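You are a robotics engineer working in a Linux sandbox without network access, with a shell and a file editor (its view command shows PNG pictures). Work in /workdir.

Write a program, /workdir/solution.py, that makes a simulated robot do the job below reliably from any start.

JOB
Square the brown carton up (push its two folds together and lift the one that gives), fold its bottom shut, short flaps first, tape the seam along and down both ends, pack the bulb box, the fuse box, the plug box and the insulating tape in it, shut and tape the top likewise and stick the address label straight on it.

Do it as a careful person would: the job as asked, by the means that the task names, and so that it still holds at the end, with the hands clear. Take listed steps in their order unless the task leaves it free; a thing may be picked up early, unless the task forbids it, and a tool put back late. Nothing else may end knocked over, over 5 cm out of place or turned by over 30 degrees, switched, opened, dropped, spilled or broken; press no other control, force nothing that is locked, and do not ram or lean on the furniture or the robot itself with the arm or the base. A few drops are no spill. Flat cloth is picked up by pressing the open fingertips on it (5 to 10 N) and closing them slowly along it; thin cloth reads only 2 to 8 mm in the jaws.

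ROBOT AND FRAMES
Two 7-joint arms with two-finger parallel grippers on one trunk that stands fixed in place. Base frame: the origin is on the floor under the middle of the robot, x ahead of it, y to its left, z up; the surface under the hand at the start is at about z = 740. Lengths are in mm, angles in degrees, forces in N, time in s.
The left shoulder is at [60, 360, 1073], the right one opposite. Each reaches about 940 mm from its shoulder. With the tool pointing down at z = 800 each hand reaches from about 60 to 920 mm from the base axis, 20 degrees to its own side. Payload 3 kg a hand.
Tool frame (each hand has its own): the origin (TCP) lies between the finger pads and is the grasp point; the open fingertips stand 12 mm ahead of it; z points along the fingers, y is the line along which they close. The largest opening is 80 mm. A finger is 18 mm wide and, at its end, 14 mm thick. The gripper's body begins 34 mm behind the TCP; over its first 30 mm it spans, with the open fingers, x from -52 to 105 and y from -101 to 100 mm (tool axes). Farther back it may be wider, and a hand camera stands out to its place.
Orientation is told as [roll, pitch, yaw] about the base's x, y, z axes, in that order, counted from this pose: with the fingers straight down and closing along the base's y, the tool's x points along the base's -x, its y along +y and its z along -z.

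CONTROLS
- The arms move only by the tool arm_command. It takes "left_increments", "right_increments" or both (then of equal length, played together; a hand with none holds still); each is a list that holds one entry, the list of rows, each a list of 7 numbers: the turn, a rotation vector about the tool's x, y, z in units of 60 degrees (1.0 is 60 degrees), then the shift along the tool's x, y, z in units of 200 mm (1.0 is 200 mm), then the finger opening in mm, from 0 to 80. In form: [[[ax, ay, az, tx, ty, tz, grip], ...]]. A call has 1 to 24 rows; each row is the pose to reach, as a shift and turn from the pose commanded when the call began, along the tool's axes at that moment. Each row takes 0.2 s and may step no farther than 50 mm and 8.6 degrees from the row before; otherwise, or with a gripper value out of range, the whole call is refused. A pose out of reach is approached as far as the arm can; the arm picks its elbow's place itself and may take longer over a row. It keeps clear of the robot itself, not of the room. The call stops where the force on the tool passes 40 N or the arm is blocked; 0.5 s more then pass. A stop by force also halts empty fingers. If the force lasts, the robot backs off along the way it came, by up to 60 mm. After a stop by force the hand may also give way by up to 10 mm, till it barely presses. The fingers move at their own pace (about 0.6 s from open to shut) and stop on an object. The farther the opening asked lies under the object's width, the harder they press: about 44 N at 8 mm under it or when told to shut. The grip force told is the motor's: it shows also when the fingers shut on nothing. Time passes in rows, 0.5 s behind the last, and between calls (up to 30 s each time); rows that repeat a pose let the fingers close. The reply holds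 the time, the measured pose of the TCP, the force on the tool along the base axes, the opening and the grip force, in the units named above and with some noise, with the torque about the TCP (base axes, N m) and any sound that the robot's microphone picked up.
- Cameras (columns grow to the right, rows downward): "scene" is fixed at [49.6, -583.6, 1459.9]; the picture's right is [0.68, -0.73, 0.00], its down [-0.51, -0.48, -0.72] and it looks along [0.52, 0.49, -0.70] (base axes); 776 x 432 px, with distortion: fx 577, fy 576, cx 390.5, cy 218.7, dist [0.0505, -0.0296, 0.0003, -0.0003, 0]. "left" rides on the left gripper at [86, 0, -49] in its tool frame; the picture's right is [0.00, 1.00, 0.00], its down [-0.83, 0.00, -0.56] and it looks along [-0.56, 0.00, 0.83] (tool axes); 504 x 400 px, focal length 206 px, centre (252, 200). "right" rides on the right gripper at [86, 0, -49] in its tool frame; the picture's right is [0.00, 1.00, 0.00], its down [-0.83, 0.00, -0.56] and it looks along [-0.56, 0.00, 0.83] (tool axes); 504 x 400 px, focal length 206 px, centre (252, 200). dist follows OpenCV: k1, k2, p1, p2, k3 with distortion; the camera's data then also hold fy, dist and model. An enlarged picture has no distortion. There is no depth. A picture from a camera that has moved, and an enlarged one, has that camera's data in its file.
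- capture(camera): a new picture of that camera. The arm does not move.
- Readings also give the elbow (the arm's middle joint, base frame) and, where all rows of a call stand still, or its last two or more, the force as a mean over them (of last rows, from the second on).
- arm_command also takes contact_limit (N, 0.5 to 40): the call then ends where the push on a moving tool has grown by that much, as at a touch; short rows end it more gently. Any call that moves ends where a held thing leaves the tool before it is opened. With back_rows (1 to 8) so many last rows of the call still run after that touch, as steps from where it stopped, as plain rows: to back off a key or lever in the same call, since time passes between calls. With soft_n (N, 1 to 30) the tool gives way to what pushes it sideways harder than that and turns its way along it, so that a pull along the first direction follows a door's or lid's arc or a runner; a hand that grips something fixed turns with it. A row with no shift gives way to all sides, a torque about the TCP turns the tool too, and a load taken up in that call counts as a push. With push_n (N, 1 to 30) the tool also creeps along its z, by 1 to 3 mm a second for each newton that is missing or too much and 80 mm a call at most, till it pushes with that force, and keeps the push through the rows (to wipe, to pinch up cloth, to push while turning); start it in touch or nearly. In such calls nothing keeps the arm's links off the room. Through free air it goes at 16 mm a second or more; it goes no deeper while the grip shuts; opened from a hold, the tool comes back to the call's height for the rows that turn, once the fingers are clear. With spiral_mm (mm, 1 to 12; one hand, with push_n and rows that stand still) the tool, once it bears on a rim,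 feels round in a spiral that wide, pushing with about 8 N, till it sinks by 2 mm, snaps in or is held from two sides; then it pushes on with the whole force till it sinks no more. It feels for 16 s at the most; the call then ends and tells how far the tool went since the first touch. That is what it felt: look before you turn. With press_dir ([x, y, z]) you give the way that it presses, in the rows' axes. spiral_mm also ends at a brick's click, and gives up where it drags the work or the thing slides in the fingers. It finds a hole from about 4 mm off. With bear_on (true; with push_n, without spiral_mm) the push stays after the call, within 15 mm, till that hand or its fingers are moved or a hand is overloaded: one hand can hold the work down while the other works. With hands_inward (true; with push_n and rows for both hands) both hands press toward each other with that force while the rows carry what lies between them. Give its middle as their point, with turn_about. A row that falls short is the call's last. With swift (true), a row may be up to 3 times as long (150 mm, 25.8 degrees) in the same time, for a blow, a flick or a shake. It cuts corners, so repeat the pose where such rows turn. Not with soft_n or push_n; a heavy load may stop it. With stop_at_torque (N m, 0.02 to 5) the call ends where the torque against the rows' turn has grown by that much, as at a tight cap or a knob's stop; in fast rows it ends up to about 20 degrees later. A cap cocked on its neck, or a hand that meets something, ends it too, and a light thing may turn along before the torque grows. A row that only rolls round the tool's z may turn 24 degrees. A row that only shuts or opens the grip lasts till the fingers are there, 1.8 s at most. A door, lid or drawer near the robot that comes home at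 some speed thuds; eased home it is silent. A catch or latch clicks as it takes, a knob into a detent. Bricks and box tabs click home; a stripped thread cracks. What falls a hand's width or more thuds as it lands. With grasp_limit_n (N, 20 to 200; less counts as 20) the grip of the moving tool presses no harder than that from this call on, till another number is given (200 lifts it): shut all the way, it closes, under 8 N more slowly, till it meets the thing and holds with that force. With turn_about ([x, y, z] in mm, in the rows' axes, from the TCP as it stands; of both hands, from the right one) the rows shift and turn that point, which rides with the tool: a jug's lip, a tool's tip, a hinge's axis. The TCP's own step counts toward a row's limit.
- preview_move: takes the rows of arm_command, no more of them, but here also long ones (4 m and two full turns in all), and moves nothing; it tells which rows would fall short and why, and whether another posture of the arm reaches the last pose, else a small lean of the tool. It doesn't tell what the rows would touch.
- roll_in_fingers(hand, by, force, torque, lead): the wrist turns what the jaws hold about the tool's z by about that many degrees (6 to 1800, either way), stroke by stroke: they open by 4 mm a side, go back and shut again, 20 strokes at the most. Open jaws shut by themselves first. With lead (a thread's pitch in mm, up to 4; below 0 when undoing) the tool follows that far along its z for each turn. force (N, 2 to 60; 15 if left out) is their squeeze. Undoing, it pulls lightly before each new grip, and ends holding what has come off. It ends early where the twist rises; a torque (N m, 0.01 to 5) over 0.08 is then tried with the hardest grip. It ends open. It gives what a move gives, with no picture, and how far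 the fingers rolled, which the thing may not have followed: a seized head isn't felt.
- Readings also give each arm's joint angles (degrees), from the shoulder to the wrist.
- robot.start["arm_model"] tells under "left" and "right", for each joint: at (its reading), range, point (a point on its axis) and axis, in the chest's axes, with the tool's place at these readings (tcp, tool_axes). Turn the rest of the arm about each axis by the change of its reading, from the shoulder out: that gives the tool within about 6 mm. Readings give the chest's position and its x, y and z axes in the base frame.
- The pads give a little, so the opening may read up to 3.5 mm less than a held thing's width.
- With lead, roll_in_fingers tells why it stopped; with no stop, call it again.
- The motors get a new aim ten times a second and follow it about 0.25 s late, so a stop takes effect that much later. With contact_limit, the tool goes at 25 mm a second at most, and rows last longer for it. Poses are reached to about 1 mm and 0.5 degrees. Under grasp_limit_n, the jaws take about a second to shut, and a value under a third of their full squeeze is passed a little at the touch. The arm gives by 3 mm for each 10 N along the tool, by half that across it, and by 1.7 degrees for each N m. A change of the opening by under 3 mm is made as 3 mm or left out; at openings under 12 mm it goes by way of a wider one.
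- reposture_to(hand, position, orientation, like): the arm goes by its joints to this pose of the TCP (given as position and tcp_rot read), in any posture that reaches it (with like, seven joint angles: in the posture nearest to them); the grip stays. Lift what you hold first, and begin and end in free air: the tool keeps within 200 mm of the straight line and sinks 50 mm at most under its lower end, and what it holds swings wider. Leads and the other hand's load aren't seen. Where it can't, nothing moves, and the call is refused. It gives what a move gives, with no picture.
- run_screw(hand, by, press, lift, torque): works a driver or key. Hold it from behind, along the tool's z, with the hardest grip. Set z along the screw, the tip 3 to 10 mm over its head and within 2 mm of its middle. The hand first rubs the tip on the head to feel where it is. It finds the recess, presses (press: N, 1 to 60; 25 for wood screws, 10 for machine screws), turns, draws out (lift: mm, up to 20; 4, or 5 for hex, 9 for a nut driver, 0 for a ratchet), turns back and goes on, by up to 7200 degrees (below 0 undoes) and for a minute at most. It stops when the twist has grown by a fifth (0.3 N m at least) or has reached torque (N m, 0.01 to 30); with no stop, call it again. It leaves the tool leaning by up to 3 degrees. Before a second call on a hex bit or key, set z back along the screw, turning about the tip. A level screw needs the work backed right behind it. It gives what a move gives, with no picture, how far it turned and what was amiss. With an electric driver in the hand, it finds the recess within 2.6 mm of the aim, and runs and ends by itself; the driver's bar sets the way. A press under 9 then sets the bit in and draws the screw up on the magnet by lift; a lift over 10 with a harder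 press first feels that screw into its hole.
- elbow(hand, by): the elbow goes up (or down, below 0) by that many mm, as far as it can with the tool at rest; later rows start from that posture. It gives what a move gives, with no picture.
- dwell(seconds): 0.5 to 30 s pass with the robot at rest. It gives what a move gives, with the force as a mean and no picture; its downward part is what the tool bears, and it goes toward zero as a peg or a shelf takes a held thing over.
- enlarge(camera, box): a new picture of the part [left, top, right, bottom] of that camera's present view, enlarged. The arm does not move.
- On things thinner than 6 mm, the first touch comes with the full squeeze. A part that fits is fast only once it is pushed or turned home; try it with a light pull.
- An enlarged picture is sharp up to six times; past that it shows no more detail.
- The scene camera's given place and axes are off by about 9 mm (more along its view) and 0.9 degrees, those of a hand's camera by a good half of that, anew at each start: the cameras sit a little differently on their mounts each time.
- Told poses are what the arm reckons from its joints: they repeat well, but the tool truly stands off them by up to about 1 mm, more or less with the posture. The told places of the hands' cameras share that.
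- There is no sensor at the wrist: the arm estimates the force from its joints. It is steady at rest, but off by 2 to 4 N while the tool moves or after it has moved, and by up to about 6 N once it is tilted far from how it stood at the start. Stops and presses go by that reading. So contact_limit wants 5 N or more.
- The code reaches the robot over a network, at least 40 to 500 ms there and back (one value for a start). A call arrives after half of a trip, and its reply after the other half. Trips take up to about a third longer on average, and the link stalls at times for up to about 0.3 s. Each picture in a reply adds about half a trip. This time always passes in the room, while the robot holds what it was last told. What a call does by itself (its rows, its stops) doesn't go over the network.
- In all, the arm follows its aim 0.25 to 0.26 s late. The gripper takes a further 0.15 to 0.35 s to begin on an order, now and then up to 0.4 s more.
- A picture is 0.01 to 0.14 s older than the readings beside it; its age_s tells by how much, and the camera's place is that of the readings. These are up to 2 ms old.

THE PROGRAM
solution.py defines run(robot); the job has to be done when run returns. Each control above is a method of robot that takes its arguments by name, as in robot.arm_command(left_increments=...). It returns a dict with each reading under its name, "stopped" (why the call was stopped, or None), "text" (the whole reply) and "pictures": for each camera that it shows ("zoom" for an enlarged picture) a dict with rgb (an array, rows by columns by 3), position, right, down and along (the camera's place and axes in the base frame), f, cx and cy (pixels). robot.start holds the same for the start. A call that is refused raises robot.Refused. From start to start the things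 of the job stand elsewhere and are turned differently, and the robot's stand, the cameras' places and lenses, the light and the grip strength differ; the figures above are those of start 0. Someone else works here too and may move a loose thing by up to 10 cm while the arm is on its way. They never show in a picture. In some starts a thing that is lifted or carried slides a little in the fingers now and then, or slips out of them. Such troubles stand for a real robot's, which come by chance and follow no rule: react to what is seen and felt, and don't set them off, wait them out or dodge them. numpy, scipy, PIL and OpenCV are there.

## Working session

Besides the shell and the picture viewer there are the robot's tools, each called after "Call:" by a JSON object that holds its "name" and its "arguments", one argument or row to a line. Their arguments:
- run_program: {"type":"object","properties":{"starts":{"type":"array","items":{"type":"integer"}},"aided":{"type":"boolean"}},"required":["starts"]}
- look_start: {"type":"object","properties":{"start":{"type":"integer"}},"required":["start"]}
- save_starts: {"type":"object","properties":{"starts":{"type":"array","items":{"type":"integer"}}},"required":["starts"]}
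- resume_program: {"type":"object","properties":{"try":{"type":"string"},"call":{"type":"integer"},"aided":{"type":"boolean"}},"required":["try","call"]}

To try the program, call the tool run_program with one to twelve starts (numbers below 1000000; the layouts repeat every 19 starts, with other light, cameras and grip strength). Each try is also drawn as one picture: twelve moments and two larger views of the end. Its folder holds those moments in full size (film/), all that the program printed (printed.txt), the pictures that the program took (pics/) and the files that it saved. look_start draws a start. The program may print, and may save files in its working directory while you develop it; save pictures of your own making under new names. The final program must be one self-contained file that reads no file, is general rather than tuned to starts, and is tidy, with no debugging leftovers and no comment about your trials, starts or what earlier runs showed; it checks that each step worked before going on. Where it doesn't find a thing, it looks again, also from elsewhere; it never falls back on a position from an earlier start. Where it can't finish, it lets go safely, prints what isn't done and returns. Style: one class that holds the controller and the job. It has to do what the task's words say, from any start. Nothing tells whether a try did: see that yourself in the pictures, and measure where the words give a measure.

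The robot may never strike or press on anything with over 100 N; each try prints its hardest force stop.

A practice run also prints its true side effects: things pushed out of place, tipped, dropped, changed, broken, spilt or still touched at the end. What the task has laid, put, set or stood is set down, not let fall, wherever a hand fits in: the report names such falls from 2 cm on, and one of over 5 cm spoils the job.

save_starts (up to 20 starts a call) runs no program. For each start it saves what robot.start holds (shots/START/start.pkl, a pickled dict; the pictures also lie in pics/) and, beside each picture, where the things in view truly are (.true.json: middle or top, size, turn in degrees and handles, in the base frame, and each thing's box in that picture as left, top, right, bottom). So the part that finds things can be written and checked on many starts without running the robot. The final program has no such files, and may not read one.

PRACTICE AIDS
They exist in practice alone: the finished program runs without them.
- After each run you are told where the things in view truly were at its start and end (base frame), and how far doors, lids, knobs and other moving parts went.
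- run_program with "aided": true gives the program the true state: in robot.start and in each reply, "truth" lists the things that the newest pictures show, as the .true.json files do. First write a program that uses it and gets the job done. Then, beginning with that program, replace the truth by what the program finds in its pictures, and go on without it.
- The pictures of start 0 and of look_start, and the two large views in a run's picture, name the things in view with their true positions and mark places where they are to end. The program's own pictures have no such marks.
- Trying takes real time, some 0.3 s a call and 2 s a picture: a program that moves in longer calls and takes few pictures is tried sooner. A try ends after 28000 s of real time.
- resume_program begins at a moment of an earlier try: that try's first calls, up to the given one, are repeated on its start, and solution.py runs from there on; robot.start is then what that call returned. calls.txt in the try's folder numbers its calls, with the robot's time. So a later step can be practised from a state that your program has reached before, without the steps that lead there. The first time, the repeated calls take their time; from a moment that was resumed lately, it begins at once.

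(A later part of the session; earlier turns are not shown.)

Call:
{"name": "run_program", "arguments": {
  "starts": [5,7,9,11,13,16,17,18,19,20],
  "aided": true
}}

```text
start 5: the program ran to its end; ended at 1223 s after 583 calls; force stops 1, the hardest at 40 N; side effects: tape gun is still touched; picture: runs/077_start5/film.png
truly, at the start (base frame, mm): bulb box middle [429.0, 35.0, 760.0], turned -114.0 degrees; brown carton inside top [422.0, -187.0, 818.0], turned -70.0 degrees; fuse box middle [455.0, 156.0, 752.0], turned -109.0 degrees; plug box middle [531.0, 182.0, 760.0], turned 94.0 degrees; insulating tape middle [567.0, 45.0, 749.0], turned -177.0 degrees; address label middle [676.0, 57.0, 815.0], turned -92.0 degrees; label feeder middle [702.0, 56.0, 777.0], turned -92.0 degrees; box file middle [913.0, 115.0, 890.0], turned -88.0 degrees; brown carton back top flap middle [599.0, -282.0, 751.0], turned to 0.0 degrees (shut 90.0, open 0.0); brown carton back wall middle [515.0, -313.0, 751.0], turned to 178.0 degrees (shut 90.0, open 0.0); brown carton right wall middle [528.0, -346.0, 744.0], turned to 2.0 degrees (shut 90.0, open 0.0); red tape gun middle [569.0, -509.0, 769.0], turned -3.0 degrees; brown carton back bottom flap middle [432.0, -343.0, 751.0], turned to 0.0 degrees (shut 90.0, open 0.0); brown carton right bottom flap middle [448.0, -375.0, 744.0], turned to -0.0 degrees (shut 90.0, open 0.0); brown carton front top flap middle [547.0, -141.0, 742.0], turned to 0.0 degrees (shut 90.0, open 0.0); carton leaflet middle [870.0, -244.0, 873.0], turned -87.0 degrees
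truly, at the end (base frame, mm): brown carton middle [487.0, -165.0, 792.0], turned 30.0 degrees; bulb box middle [544.0, -256.0, 764.0], turned -60.0 degrees; fuse box middle [545.0, -258.0, 796.0], turned -150.0 degrees; plug box middle [506.0, -190.0, 763.0], turned -147.0 degrees; insulating tape middle [507.0, -192.0, 793.0], turned -33.0 degrees; address label middle [676.0, 57.0, 815.0], turned -92.0 degrees; red tape gun middle [304.0, -543.0, 986.0], turned 180.0 degrees; brown carton left top flap middle [463.0, -267.0, 840.0], turned to 88.8 degrees (shut 90.0, open 0.0); brown carton left wall middle [431.0, -287.0, 792.0], turned to 88.0 degrees (shut 90.0, open 0.0)
truly, parts that move: brown carton back top flap turns from 90 (shut) to 0 (open) degrees: 0 at the start, -87.9 to 87.4 on the way, 51 at the end; brown carton back wall turns from 90 (shut) to 0 (open) degrees: 178 at the start, 45.9 to 178 on the way, 92 at the end; brown carton right wall turns from 90 (shut) to 0 (open) degrees: 2 at the start, 2 to 134.1 on the way, 88 at the end; brown carton back bottom flap turns from 90 (shut) to 0 (open) degrees: 0 at the start, 0 to 90.3 on the way, 90 at the end; brown carton right bottom flap turns from 90 (shut) to 0 (open) degrees: -0 at the start, -0 to 149.2 on the way, 89.7 at the end; brown carton front top flap turns from 90 (shut) to 0 (open) degrees: 0 at the start, -86.6 to 84.4 on the way, 48.5 at the end; brown carton front bottom flap turns from 90 (shut) to 0 (open) degrees: 0 at the start, 0 to 90.2 on the way, 90 at the end; brown carton left wall turns from 90 (shut) to 0 (open) degrees: 2 at the start, 2 to 134.1 on the way, 88 at the end
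Trouble: stopped (right hand): the held thing left the tool; the commanded pose is now the measured one
Trouble: stopped in row 4 (right hand): the held thing left the tool; the commanded pose is now the measured one
Trouble: no posture of the arms fits
Trouble: no posture of the arms fits
Trouble: no posture of the arms fits
Trouble: no posture of the arms fits
Trouble: no posture of the arms fits
Trouble: no posture of the arms fits
Trouble: stopped in row 1 (right hand): the force on the tool passed its limit at 40 N (the readings are from after the stop); the commanded pose is now the measured one
Trouble: no posture of the arms fits
Trouble: no posture of the arms fits
Trouble: no posture of the arms fits
Not done: taping the top, sticking the label on, putting the tape gun back.

start 7: the program ran to its end; ended at 1349 s after 648 calls; force stops 0; side effects: none; picture: runs/077_start7/film.png
truly, at the start (base frame, mm): bulb box middle [327.0, 94.0, 760.0], turned 59.0 degrees; brown carton inside top [341.0, -116.0, 819.0], turned -79.0 degrees; fuse box middle [331.0, 236.0, 752.0], turned 39.0 degrees; plug box middle [452.0, 228.0, 760.0], turned -172.0 degrees; insulating tape middle [424.0, 134.0, 749.0], turned 46.0 degrees; address label middle [574.0, 203.0, 815.0], turned -83.0 degrees; label feeder middle [600.0, 206.0, 777.0], turned -83.0 degrees; carton leaflet middle [757.0, -188.0, 873.0], turned -94.0 degrees; box file middle [813.0, 165.0, 890.0], turned -88.0 degrees; brown carton back top flap middle [502.0, -236.0, 751.0], turned to 0.0 degrees (shut 90.0, open 0.0); brown carton front top flap middle [472.0, -89.0, 742.0], turned to 0.0 degrees (shut 90.0, open 0.0); brown carton left top flap middle [462.0, -56.0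, 748.0], turned to 0.0 degrees (shut 90.0, open 0.0); brown carton back wall middle [414.0, -254.0, 751.0], turned to 178.0 degrees (shut 90.0, open 0.0); brown carton left wall middle [378.0, -72.0, 748.0], turned to 2.0 degrees (shut 90.0, open 0.0); red tape gun middle [451.0, -428.0, 769.0], turned 19.0 degrees; brown carton back bottom flap middle [327.0, -271.0, 751.0], turned to 0.0 degrees (shut 90.0, open 0.0)
truly, at the end (base frame, mm): brown carton middle [420.0, -130.0, 792.0], turned 40.0 degrees; address label middle [455.0, -155.0, 845.0], turned -50.0 degrees; red tape gun middle [449.0, -428.0, 769.0], turned 18.0 degrees; brown carton left top flap middle [414.0, -233.0, 839.0], turned to 90.0 degrees (shut 90.0, open 0.0)
truly, parts that move: brown carton back top flap turns from 90 (shut) to 0 (open) degrees: 0 at the start, -88.2 to 90.3 on the way, 90.3 at the end; brown carton front top flap turns from 90 (shut) to 0 (open) degrees: 0 at the start, -87.8 to 90.3 on the way, 90.3 at the end; brown carton left top flap turns from 90 (shut) to 0 (open) degrees: 0 at the start, 0 to 148 on the way, 90 at the end; brown carton back wall turns from 90 (shut) to 0 (open) degrees: 178 at the start, 46.3 to 178 on the way, 92.3 at the end; brown carton left wall turns from 90 (shut) to 0 (open) degrees: 2 at the start, 2 to 133.7 on the way, 87.7 at the end; brown carton back bottom flap turns from 90 (shut) to 0 (open) degrees: 0 at the start, 0 to 90.4 on the way, 90 at the end; brown carton left bottom flap turns from 90 (shut) to 0 (open) degrees: 0 at the start, 0 to 149.1 on the way, 89.7 at the end; brown carton front bottom flap turns from 90 (shut) to 0 (open) degrees: 0 at the start, 0 to 90.3 on the way, 90 at the end

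start 9: the program ran to its end; ended at 1633 s after 742 calls; force stops 0; side effects: none; picture: runs/077_start9/film.png
truly, at the start (base frame, mm): brown carton middle [461.0, -103.0, 742.0], turned -90.0 degrees; bulb box middle [444.0, 76.0, 760.0], turned 78.0 degrees; brown carton inside top [416.0, -104.0, 818.0], turned -90.0 degrees; fuse box middle [318.0, 143.0, 752.0], turned -169.0 degrees; plug box middle [469.0, 197.0, 760.0], turned 178.0 degrees; insulating tape middle [554.0, 91.0, 749.0], turned -35.0 degrees; address label middle [571.0, 205.0, 815.0], turned -86.0 degrees; brown carton back top flap middle [551.0, -253.0, 751.0], turned to 0.0 degrees (shut 90.0, open 0.0); box file middle [813.0, 165.0, 890.0], turned -88.0 degrees; brown carton right top flap middle [547.0, -288.0, 744.0], turned to -0.0 degrees (shut 90.0, open 0.0); brown carton back wall middle [462.0, -253.0, 751.0], turned to 178.0 degrees (shut 90.0, open 0.0); brown carton right wall middle [462.0, -289.0, 744.0], turned to 2.0 degrees (shut 90.0, open 0.0); label feeder middle [597.0, 207.0, 777.0], turned -86.0 degrees; brown carton front top flap middle [550.0, -103.0, 742.0], turned to 0.0 degrees (shut 90.0, open 0.0); carton leaflet middle [793.0, -189.0, 873.0], turned -83.0 degrees; brown carton back bottom flap middle [373.0, -254.0, 751.0], turned to 0.0 degrees (shut 90.0, open 0.0)
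truly, at the end (base frame, mm): brown carton middle [493.0, -167.0, 792.0], turned 30.0 degrees; address label middle [522.0, -198.0, 845.0], turned -61.0 degrees; red tape gun middle [481.0, -472.0, 769.0], turned 11.0 degrees; brown carton left top flap middle [469.0, -268.0, 839.0], turned to 90.0 degrees (shut 90.0, open 0.0); brown carton left wall middle [436.0, -288.0, 792.0], turned to 87.9 degrees (shut 90.0, open 0.0)
truly, parts that move: brown carton back top flap turns from 90 (shut) to 0 (open) degrees: 0 at the start, -88.1 to 90.3 on the way, 90.3 at the end; brown carton right top flap turns from 90 (shut) to 0 (open) degrees: -0 at the start, -0 to 147.3 on the way, 90 at the end; brown carton back wall turns from 90 (shut) to 0 (open) degrees: 178 at the start, 46.3 to 178 on the way, 92.1 at the end; brown carton right wall turns from 90 (shut) to 0 (open) degrees: 2 at the start, 2 to 133.7 on the way, 87.9 at the end; brown carton front top flap turns from 90 (shut) to 0 (open) degrees: 0 at the start, -87.9 to 90.3 on the way, 90.3 at the end; brown carton back bottom flap turns from 90 (shut) to 0 (open) degrees: 0 at the start, 0 to 90.3 on the way, 90 at the end; brown carton right bottom flap turns from 90 (shut) to 0 (open) degrees: -0 at the start, -0.1 to 148.4 on the way, 89.7 at the end; brown carton front bottom flap turns from 90 (shut) to 0 (open) degrees: 0 at the start, 0 to 90.3 on the way, 90 at the end
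Trouble: stopped in row 4 (right hand): the held thing left the tool; the commanded pose is now the measured one
Trouble: stopped in row 4 (right hand): the held thing left the tool; the commanded pose is now the measured one

start 11: the program ran to its end; ended at 1425 s after 647 calls; force stops 0; side effects: none; picture: runs/077_start11/film.png
truly, at the start (base frame, mm): brown carton middle [573.0, -191.0, 742.0], turned -86.0 degrees; bulb box middle [369.0, -106.0, 760.0], turned -29.0 degrees; brown carton inside top [528.0, -194.0, 818.0], turned -86.0 degrees; fuse box middle [417.0, 44.0, 752.0], turned 91.0 degrees; plug box middle [513.0, 85.0, 760.0], turned -19.0 degrees; insulating tape middle [502.0, -21.0, 749.0], turned -123.0 degrees; address label middle [614.0, 72.0, 815.0], turned -85.0 degrees; box file middle [863.0, 65.0, 890.0], turned -88.0 degrees; label feeder middle [640.0, 74.0, 777.0], turned -85.0 degrees; brown carton back bottom flap middle [495.0, -347.0, 751.0], turned to 0.0 degrees (shut 90.0, open 0.0); brown carton front bottom flap middle [484.0, -197.0, 742.0], turned to 0.0 degrees (shut 90.0, open 0.0); brown carton right bottom flap middle [501.0, -381.0, 744.0], turned to -0.0 degrees (shut 90.0, open 0.0); brown carton left bottom flap middle [485.0, -162.0, 748.0], turned to 0.0 degrees (shut 90.0, open 0.0); brown carton back wall middle [584.0, -340.0, 751.0], turned to 178.0 degrees (shut 90.0, open 0.0); brown carton right wall middle [586.0, -375.0, 744.0], turned to 2.0 degrees (shut 90.0, open 0.0); brown carton left wall middle [570.0, -156.0, 748.0], turned to 2.0 degrees (shut 90.0, open 0.0)
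truly, at the end (base frame, mm): brown carton middle [473.0, -190.0, 792.0], turned 30.0 degrees; address label middle [498.0, -222.0, 845.0], turned -61.0 degrees; brown carton left top flap middle [448.0, -292.0, 839.0], turned to 90.0 degrees (shut 90.0, open 0.0); red tape gun middle [524.0, -581.0, 769.0], turned 15.0 degrees; brown carton left wall middle [416.0, -311.0, 792.0], turned to 88.7 degrees (shut 90.0, open 0.0); brown carton back top flap middle [533.0, -288.0, 843.0], turned to 90.3 degrees (shut 90.0, open 0.0)
truly, parts that move: brown carton back bottom flap turns from 90 (shut) to 0 (open) degrees: 0 at the start, -0.1 to 90.3 on the way, 90 at the end; brown carton front bottom flap turns from 90 (shut) to 0 (open) degrees: 0 at the start, 0 to 90.3 on the way, 90 at the end; brown carton right bottom flap turns from 90 (shut) to 0 (open) degrees: -0 at the start, -0.1 to 148.4 on the way, 89.7 at the end; brown carton left bottom flap turns from 90 (shut) to 0 (open) degrees: 0 at the start, 0 to 149.2 on the way, 89.7 at the end; brown carton back wall turns from 90 (shut) to 0 (open) degrees: 178 at the start, 46.2 to 178 on the way, 91.3 at the end; brown carton right wall turns from 90 (shut) to 0 (open) degrees: 2 at the start, 2 to 133.8 on the way, 88.7 at the end; brown carton left wall turns from 90 (shut) to 0 (open) degrees: 2 at the start, 2 to 133.8 on the way, 88.7 at the end; brown carton back top flap turns from 90 (shut) to 0 (open) degrees: 0 at the start, -88.1 to 90.3 on the way, 90.3 at the end

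start 13: the program ran to its end; ended at 1464 s after 655 calls; force stops 0; side effects: none; picture: runs/077_start13/film.png
truly, at the start (base frame, mm): brown carton middle [621.0, -154.0, 742.0], turned -91.0 degrees; bulb box middle [577.0, 95.0, 760.0], turned 3.0 degrees; brown carton inside top [576.0, -153.0, 818.0], turned -91.0 degrees; fuse box middle [505.0, 190.0, 752.0], turned -87.0 degrees; plug box middle [640.0, 180.0, 760.0], turned -59.0 degrees; insulating tape middle [575.0, 22.0, 749.0], turned -105.0 degrees; address label middle [738.0, 99.0, 815.0], turned -82.0 degrees; label feeder middle [764.0, 103.0, 777.0], turned -82.0 degrees; brown carton back wall middle [618.0, -304.0, 751.0], turned to 178.0 degrees (shut 90.0, open 0.0); brown carton back bottom flap middle [530.0, -302.0, 751.0], turned to 0.0 degrees (shut 90.0, open 0.0); brown carton back top flap middle [707.0, -305.0, 751.0], turned to 0.0 degrees (shut 90.0, open 0.0); red tape gun middle [653.0, -494.0, 769.0], turned 14.0 degrees; brown carton front bottom flap middle [532.0, -152.0, 742.0], turned to 0.0 degrees (shut 90.0, open 0.0); brown carton left wall middle [622.0, -119.0, 748.0], turned to 2.0 degrees (shut 90.0, open 0.0); brown carton left bottom flap middle [537.0, -117.0, 748.0], turned to 0.0 degrees (shut 90.0, open 0.0); brown carton front top flap middle [710.0, -155.0, 742.0], turned to 0.0 degrees (shut 90.0, open 0.0)
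truly, at the end (base frame, mm): brown carton middle [535.0, -37.0, 792.0], turned 30.0 degrees; address label middle [562.0, -70.0, 845.0], turned -60.0 degrees
truly, parts that move: brown carton back wall turns from 90 (shut) to 0 (open) degrees: 178 at the start, 46.4 to 178 on the way, 91.4 at the end; brown carton back bottom flap turns from 90 (shut) to 0 (open) degrees: 0 at the start, 0 to 90.3 on the way, 90 at the end; brown carton back top flap turns from 90 (shut) to 0 (open) degrees: 0 at the start, -88.1 to 90.3 on the way, 90.3 at the end; brown carton front bottom flap turns from 90 (shut) to 0 (open) degrees: 0 at the start, 0 to 90.3 on the way, 90 at the end; brown carton left wall turns from 90 (shut) to 0 (open) degrees: 2 at the start, 2 to 133.6 on the way, 88.6 at the end; brown carton left bottom flap turns from 90 (shut) to 0 (open) degrees: 0 at the start, 0 to 149.3 on the way, 89.7 at the end; brown carton front top flap turns from 90 (shut) to 0 (open) degrees: 0 at the start, -87.6 to 90.3 on the way, 90.3 at the end; brown carton right bottom flap turns from 90 (shut) to 0 (open) degrees: -0 at the start, -0.1 to 148.2 on the way, 89.7 at the end

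start 16: the program did not end by itself; ended at 256 s after 127 calls; force stops 0; side effects: none; picture: runs/077_start16/film.png
truly, at the start (base frame, mm): brown carton middle [476.0, -148.0, 742.0], turned -96.0 degrees; bulb box middle [393.0, 10.0, 760.0], turned -4.0 degrees; brown carton inside top [431.0, -143.0, 818.0], turned -96.0 degrees; fuse box middle [368.0, 87.0, 752.0], turned -72.0 degrees; plug box middle [477.0, 128.0, 760.0], turned 150.0 degrees; insulating tape middle [503.0, 10.0, 749.0], turned 90.0 degrees; address label middle [608.0, 75.0, 815.0], turned -90.0 degrees; label feeder middle [634.0, 75.0, 777.0], turned -90.0 degrees; brown carton back wall middle [459.0, -297.0, 751.0], turned to 178.0 degrees (shut 90.0, open 0.0); brown carton back bottom flap middle [371.0, -288.0, 751.0], turned to 0.0 degrees (shut 90.0, open 0.0); brown carton back top flap middle [548.0, -307.0, 751.0], turned to 0.0 degrees (shut 90.0, open 0.0); brown carton right wall middle [455.0, -332.0, 744.0], turned to 2.0 degrees (shut 90.0, open 0.0); brown carton left wall middle [480.0, -113.0, 748.0], turned to 2.0 degrees (shut 90.0, open 0.0); brown carton front bottom flap middle [387.0, -139.0, 742.0], turned to 0.0 degrees (shut 90.0, open 0.0); brown carton front top flap middle [564.0, -158.0, 742.0], turned to 0.0 degrees (shut 90.0, open 0.0); brown carton right bottom flap middle [371.0, -323.0, 744.0], turned to -0.0 degrees (shut 90.0, open 0.0)
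truly, at the end (base frame, mm): brown carton middle [345.0, -193.0, 866.0], turned -80.0 degrees; bulb box middle [393.0, 10.0, 760.0], turned -4.0 degrees; brown carton inside top [420.0, -180.0, 911.0], turned -80.0 degrees; fuse box middle [368.0, 87.0, 752.0], turned -72.0 degrees; plug box middle [477.0, 128.0, 760.0], turned 150.0 degrees; insulating tape middle [503.0, 10.0, 749.0], turned 90.0 degrees; address label middle [608.0, 75.0, 815.0], turned -90.0 degrees; brown carton front bottom flap middle [345.0, -193.0, 955.0], turned to 0.0 degrees (shut 90.0, open 0.0); brown carton left bottom flap middle [408.0, -107.0, 913.0], turned to 89.7 degrees (shut 90.0, open 0.0); brown carton right bottom flap middle [433.0, -252.0, 913.0], turned to 90.8 degrees (shut 90.0, open 0.0); brown carton back bottom flap middle [496.0, -167.0, 955.0], turned to 0.1 degrees (shut 90.0, open 0.0); brown carton left wall middle [401.0, -70.0, 866.0], turned to 89.9 degrees (shut 90.0, open 0.0); brown carton right wall middle [440.0, -290.0, 866.0], turned to 89.9 degrees (shut 90.0, open 0.0); brown carton back wall middle [496.0, -167.0, 866.0], turned to 90.1 degrees (shut 90.0, open 0.0); brown carton left top flap middle [401.0, -70.0, 782.0], turned to 0.0 degrees (shut 90.0, open 0.0); brown carton right top flap middle [439.0, -290.0, 782.0], turned to -0.0 degrees (shut 90.0, open 0.0)
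truly, parts that move: brown carton back wall turns from 90 (shut) to 0 (open) degrees: 178 at the start, 46 to 178 on the way, 90.1 at the end; brown carton back bottom flap turns from 90 (shut) to 0 (open) degrees: 0 at the start, 0 to 0.1 on the way, 0.1 at the end; brown carton back top flap turns from 90 (shut) to 0 (open) degrees: 0 at the start, 0 to 0.1 on the way, -0 at the end; brown carton right wall turns from 90 (shut) to 0 (open) degrees: 2 at the start, 2 to 134 on the way, 89.9 at the end; brown carton left wall turns from 90 (shut) to 0 (open) degrees: 2 at the start, 2 to 134 on the way, 89.9 at the end; brown carton front bottom flap turns from 90 (shut) to 0 (open) degrees: 0 at the start, 0 to 0 on the way, 0 at the end; brown carton front top flap turns from 90 (shut) to 0 (open) degrees: 0 at the start, 0 to 1.5 on the way, 1.1 at the end; brown carton right bottom flap turns from 90 (shut) to 0 (open) degrees: -0 at the start, -0 to 149.5 on the way, 90.8 at the end

start 17: the program ran to its end; ended at 1279 s after 546 calls; force stops 0; side effects: none; picture: runs/077_start17/film.png
truly, at the start (base frame, mm): brown carton middle [433.0, -130.0, 742.0], turned -90.0 degrees; bulb box middle [299.0, 27.0, 760.0], turned 84.0 degrees; brown carton inside top [388.0, -130.0, 818.0], turned -90.0 degrees; fuse box middle [293.0, 169.0, 752.0], turned 81.0 degrees; plug box middle [434.0, 36.0, 760.0], turned 38.0 degrees; insulating tape middle [594.0, -35.0, 749.0], turned 126.0 degrees; address label middle [558.0, 125.0, 815.0], turned -90.0 degrees; label feeder middle [584.0, 125.0, 777.0], turned -90.0 degrees; box file middle [813.0, 115.0, 890.0], turned -88.0 degrees; brown carton back wall middle [433.0, -280.0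, 751.0], turned to 178.0 degrees (shut 90.0, open 0.0); brown carton back top flap middle [522.0, -280.0, 751.0], turned to 0.0 degrees (shut 90.0, open 0.0); brown carton right top flap middle [518.0, -315.0, 744.0], turned to -0.0 degrees (shut 90.0, open 0.0); brown carton right wall middle [433.0, -315.0, 744.0], turned to 2.0 degrees (shut 90.0, open 0.0); brown carton back bottom flap middle [344.0, -280.0, 751.0], turned to 0.0 degrees (shut 90.0, open 0.0); brown carton right bottom flap middle [348.0, -315.0, 744.0], turned to -0.0 degrees (shut 90.0, open 0.0); brown carton front top flap middle [522.0, -130.0, 742.0], turned to 0.0 degrees (shut 90.0, open 0.0)
truly, at the end (base frame, mm): brown carton middle [494.0, -167.0, 792.0], turned 30.0 degrees; bulb box middle [553.0, -259.0, 764.0], turned 120.0 degrees; fuse box middle [554.0, -262.0, 796.0], turned 120.0 degrees; plug box middle [517.0, -196.0, 764.0], turned -150.0 degrees; insulating tape middle [516.0, -195.0, 793.0], turned 153.0 degrees; address label middle [558.0, 125.0, 815.0], turned -90.0 degrees; red tape gun middle [254.0, -582.0, 767.0], turned 48.0 degrees; brown carton left top flap middle [471.0, -268.0, 839.0], turned to 90.0 degrees (shut 90.0, open 0.0); brown carton left wall middle [438.0, -289.0, 792.0], turned to 88.0 degrees (shut 90.0, open 0.0)
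truly, parts that move: brown carton back wall turns from 90 (shut) to 0 (open) degrees: 178 at the start, 46.2 to 178 on the way, 92 at the end; brown carton back top flap turns from 90 (shut) to 0 (open) degrees: 0 at the start, -88.3 to 88.7 on the way, 52.1 at the end; brown carton right top flap turns from 90 (shut) to 0 (open) degrees: -0 at the start, -0 to 146.7 on the way, 89 at the end; brown carton right wall turns from 90 (shut) to 0 (open) degrees: 2 at the start, 2 to 133.8 on the way, 88 at the end; brown carton back bottom flap turns from 90 (shut) to 0 (open) degrees: 0 at the start, -0.1 to 90.3 on the way, 90 at the end; brown carton right bottom flap turns from 90 (shut) to 0 (open) degrees: -0 at the start, -0 to 148.7 on the way, 89.7 at the end; brown carton front top flap turns from 90 (shut) to 0 (open) degrees: 0 at the start, -87.3 to 85.6 on the way, 49.4 at the end; brown carton left wall turns from 90 (shut) to 0 (open) degrees: 2 at the start, 2 to 133.8 on the way, 88 at the end
Trouble: stopped in row 3 (right hand): the held thing left the tool; the commanded pose is now the measured one
Trouble: stopped in row 5 (right hand): the held thing left the tool; the commanded pose is now the measured one
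Trouble: no posture of the arms fits
Trouble: no posture of the arms fits
Trouble: no posture of the arms fits
Trouble: no posture of the arms fits
Not done: taping the top, sticking the label on, putting the tape gun back.

start 18: the program ran to its end; ended at 1468 s after 654 calls; force stops 0; side effects: none; picture: runs/077_start18/film.png
truly, at the start (base frame, mm): brown carton middle [406.0, -115.0, 742.0], turned -95.0 degrees; bulb box middle [368.0, 110.0, 760.0], turned 101.0 degrees; brown carton inside top [362.0, -111.0, 818.0], turned -95.0 degrees; fuse box middle [310.0, 211.0, 752.0], turned -88.0 degrees; plug box middle [416.0, 237.0, 760.0], turned -5.0 degrees; insulating tape middle [454.0, 72.0, 749.0], turned 72.0 degrees; address label middle [573.0, 119.0, 815.0], turned -84.0 degrees; carton leaflet middle [800.0, -195.0, 873.0], turned -85.0 degrees; label feeder middle [599.0, 121.0, 777.0], turned -84.0 degrees; brown carton back top flap middle [483.0, -271.0, 751.0], turned to 0.0 degrees (shut 90.0, open 0.0); brown carton right top flap middle [476.0, -306.0, 744.0], turned to -0.0 degrees (shut 90.0, open 0.0); brown carton front top flap middle [495.0, -122.0, 742.0], turned to 0.0 degrees (shut 90.0, open 0.0); brown carton left top flap middle [494.0, -86.0, 748.0], turned to 0.0 degrees (shut 90.0, open 0.0); box file middle [813.0, 165.0, 890.0], turned -88.0 degrees; brown carton back wall middle [394.0, -264.0, 751.0], turned to 178.0 degrees (shut 90.0, open 0.0); red tape gun middle [464.0, -468.0, 769.0], turned 9.0 degrees
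truly, at the end (base frame, mm): brown carton middle [571.0, -272.0, 792.0], turned -149.0 degrees; address label middle [517.0, -174.0, 845.0], turned -59.0 degrees; red tape gun middle [465.0, -464.0, 769.0], turned 8.0 degrees; brown carton right top flap middle [466.0, -244.0, 839.0], turned to 90.0 degrees (shut 90.0, open 0.0)
truly, parts that move: brown carton back top flap turns from 90 (shut) to 0 (open) degrees: 0 at the start, -88.3 to 90.3 on the way, 90.3 at the end; brown carton right top flap turns from 90 (shut) to 0 (open) degrees: -0 at the start, -0 to 147.6 on the way, 90 at the end; brown carton front top flap turns from 90 (shut) to 0 (open) degrees: 0 at the start, -86.9 to 90.3 on the way, 90.3 at the end; brown carton left top flap turns from 90 (shut) to 0 (open) degrees: 0 at the start, -0.1 to 147.8 on the way, 90 at the end; brown carton back wall turns from 90 (shut) to 0 (open) degrees: 178 at the start, 46.3 to 178 on the way, 91.6 at the end; brown carton right wall turns from 90 (shut) to 0 (open) degrees: 2 at the start, 2 to 133.7 on the way, 88.4 at the end; brown carton left wall turns from 90 (shut) to 0 (open) degrees: 2 at the start, 2 to 133.7 on the way, 88.4 at the end; brown carton back bottom flap turns from 90 (shut) to 0 (open) degrees: 0 at the start, -0.3 to 90.4 on the way, 90 at the end

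start 19: the program ran to its end; ended at 1301 s after 625 calls; force stops 0; side effects: none; picture: runs/077_start19/film.png
truly, at the start (base frame, mm): brown carton middle [550.0, -158.0, 742.0], turned -116.0 degrees; bulb box middle [347.0, 17.0, 760.0], turned -76.0 degrees; brown carton inside top [510.0, -139.0, 818.0], turned -116.0 degrees; fuse box middle [394.0, 146.0, 752.0], turned 150.0 degrees; plug box middle [441.0, 56.0, 760.0], turned 168.0 degrees; insulating tape middle [579.0, 14.0, 749.0], turned 107.0 degrees; address label middle [592.0, 142.0, 815.0], turned -101.0 degrees; label feeder middle [618.0, 137.0, 777.0], turned -101.0 degrees; brown carton back wall middle [484.0, -293.0, 751.0], turned to 178.0 degrees (shut 90.0, open 0.0); brown carton back top flap middle [564.0, -332.0, 751.0], turned to 0.0 degrees (shut 90.0, open 0.0); brown carton back bottom flap middle [404.0, -254.0, 751.0], turned to 0.0 degrees (shut 90.0, open 0.0); box file middle [863.0, 115.0, 890.0], turned -88.0 degrees; brown carton front top flap middle [630.0, -198.0, 742.0], turned to 0.0 degrees (shut 90.0, open 0.0); brown carton front bottom flap middle [470.0, -119.0, 742.0], turned to 0.0 degrees (shut 90.0, open 0.0); brown carton left wall middle [566.0, -127.0, 748.0], turned to 2.0 degrees (shut 90.0, open 0.0); red tape gun middle [493.0, -525.0, 769.0], turned 7.0 degrees
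truly, at the end (base frame, mm): brown carton middle [516.0, -105.0, 792.0], turned 30.0 degrees; bulb box middle [573.0, -195.0, 764.0], turned -60.0 degrees; brown carton inside top [555.0, -171.0, 748.0], turned 30.0 degrees; fuse box middle [575.0, -199.0, 796.0], turned 120.0 degrees; plug box middle [539.0, -134.0, 763.0], turned 30.0 degrees; insulating tape middle [538.0, -135.0, 793.0], turned 138.0 degrees; address label middle [540.0, -138.0, 845.0], turned -60.0 degrees; red tape gun middle [497.0, -522.0, 769.0], turned 8.0 degrees
truly, parts that move: brown carton back wall turns from 90 (shut) to 0 (open) degrees: 178 at the start, 45.9 to 178 on the way, 92.1 at the end; brown carton back top flap turns from 90 (shut) to 0 (open) degrees: 0 at the start, -88.2 to 90.3 on the way, 90.2 at the end; brown carton back bottom flap turns from 90 (shut) to 0 (open) degrees: 0 at the start, -0.1 to 90.3 on the way, 90 at the end; brown carton front top flap turns from 90 (shut) to 0 (open) degrees: 0 at the start, -86.6 to 90.3 on the way, 90.3 at the end; brown carton front bottom flap turns from 90 (shut) to 0 (open) degrees: 0 at the start, 0 to 90.3 on the way, 90 at the end; brown carton left wall turns from 90 (shut) to 0 (open) degrees: 2 at the start, 2 to 134.1 on the way, 87.9 at the end; brown carton left bottom flap turns from 90 (shut) to 0 (open) degrees: 0 at the start, 0 to 149.1 on the way, 89.7 at the end; brown carton left top flap turns from 90 (shut) to 0 (open) degrees: 0 at the start, 0 to 148.2 on the way, 90 at the end

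start 20: the program ran to its end; ended at 1714 s after 735 calls; force stops 0; side effects: none; picture: runs/077_start20/film.png
truly, at the start (base frame, mm): brown carton middle [483.0, -180.0, 742.0], turned -90.0 degrees; bulb box middle [356.0, -7.0, 760.0], turned -16.0 degrees; brown carton inside top [438.0, -180.0, 818.0], turned -90.0 degrees; fuse box middle [368.0, 104.0, 752.0], turned -15.0 degrees; plug box middle [505.0, 132.0, 760.0], turned 32.0 degrees; insulating tape middle [505.0, -36.0, 749.0], turned -77.0 degrees; address label middle [608.0, 75.0, 815.0], turned -90.0 degrees; label feeder middle [634.0, 75.0, 777.0], turned -90.0 degrees; brown carton back wall middle [483.0, -330.0, 751.0], turned to 178.0 degrees (shut 90.0, open 0.0); brown carton back bottom flap middle [394.0, -330.0, 751.0], turned to 0.0 degrees (shut 90.0, open 0.0); brown carton right bottom flap middle [398.0, -365.0, 744.0], turned to -0.0 degrees (shut 90.0, open 0.0); brown carton right wall middle [483.0, -365.0, 744.0], turned to 2.0 degrees (shut 90.0, open 0.0); brown carton front bottom flap middle [394.0, -180.0, 742.0], turned to 0.0 degrees (shut 90.0, open 0.0); brown carton left bottom flap middle [398.0, -145.0, 748.0], turned to 0.0 degrees (shut 90.0, open 0.0); brown carton left wall middle [483.0, -145.0, 748.0], turned to 2.0 degrees (shut 90.0, open 0.0); brown carton back top flap middle [572.0, -330.0, 751.0], turned to 0.0 degrees (shut 90.0, open 0.0)
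truly, at the end (base frame, mm): brown carton middle [486.0, -176.0, 792.0], turned 32.0 degrees; address label middle [517.0, -205.0, 845.0], turned -58.0 degrees; red tape gun middle [517.0, -576.0, 769.0], turned 10.0 degrees; brown carton left top flap middle [465.0, -277.0, 839.0], turned to 90.0 degrees (shut 90.0, open 0.0); brown carton left wall middle [434.0, -299.0, 792.0], turned to 87.5 degrees (shut 90.0, open 0.0)
truly, parts that move: brown carton back wall turns from 90 (shut) to 0 (open) degrees: 178 at the start, 45.8 to 178 on the way, 92.5 at the end; brown carton back bottom flap turns from 90 (shut) to 0 (open) degrees: 0 at the start, -0.2 to 90.3 on the way, 90 at the end; brown carton right bottom flap turns from 90 (shut) to 0 (open) degrees: -0 at the start, -0 to 149.2 on the way, 89.7 at the end; brown carton right wall turns from 90 (shut) to 0 (open) degrees: 2 at the start, 2 to 134.2 on the way, 87.5 at the end; brown carton front bottom flap turns from 90 (shut) to 0 (open) degrees: 0 at the start, 0 to 90.3 on the way, 90 at the end; brown carton left bottom flap turns from 90 (shut) to 0 (open) degrees: 0 at the start, 0 to 147.8 on the way, 89.7 at the end; brown carton left wall turns from 90 (shut) to 0 (open) degrees: 2 at the start, 2 to 134.2 on the way, 87.5 at the end; brown carton back top flap turns from 90 (shut) to 0 (open) degrees: 0 at the start, -87.8 to 90.3 on the way, 90.3 at the end
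Trouble: stopped (right hand): the held thing left the tool; the commanded pose is now the measured one
Trouble: stopped (right hand): the held thing left the tool; the commanded pose is now the measured one
Trouble: stopped in row 6 (right hand): the held thing left the tool; the commanded pose is now the measured one
```

```bash
cd /workdir; ls; wc -l src/*.py
```

```text
base.py
d0.txt
d1.txt
dbg.py
dr.sh
dry
dry.py
dry2.py
dryall.txt
e1.py
e2.py
e3.py
e4.py
e5.py
e6.py
e7.py
ed.py
extra.json
gapat.py
gun.py
jm.py
k1.py
k2.py
k3.py
k4.py
k5.py
kin.py
last.sh
lastlog.py
lay.py
lb.py
lg.py
mk.py
mk.sh
mkworld.py
montage.py
mounts19.pkl
ortho.py
pics
pk.py
plan.py
pr.py
runs
shots
show.py
smoke.py
solution.py
sq.py
src
src_072
src_074
src_076
start0
sv.py
t1.py
t10.py
t11.py
t12.py
t13.py
t14.py
t15.py
t16.py
t17.py
t18.py
t19.py
t2.py
t20.py
t21.py
t3.py
t4.py
t5.py
t6.py
t7.py
t8.py
t9.py
top.py
tp.py
truth19.json
v
vt.py
world.py
x1.py
x2.py
x3.py
x4.py
x5.py
   327 src/a_head.py
   359 src/b_motion.py
   235 src/c2_find.py
   221 src/c_vision.py
   957 src/d_job.py
   153 src/dev.py
  2252 total
```

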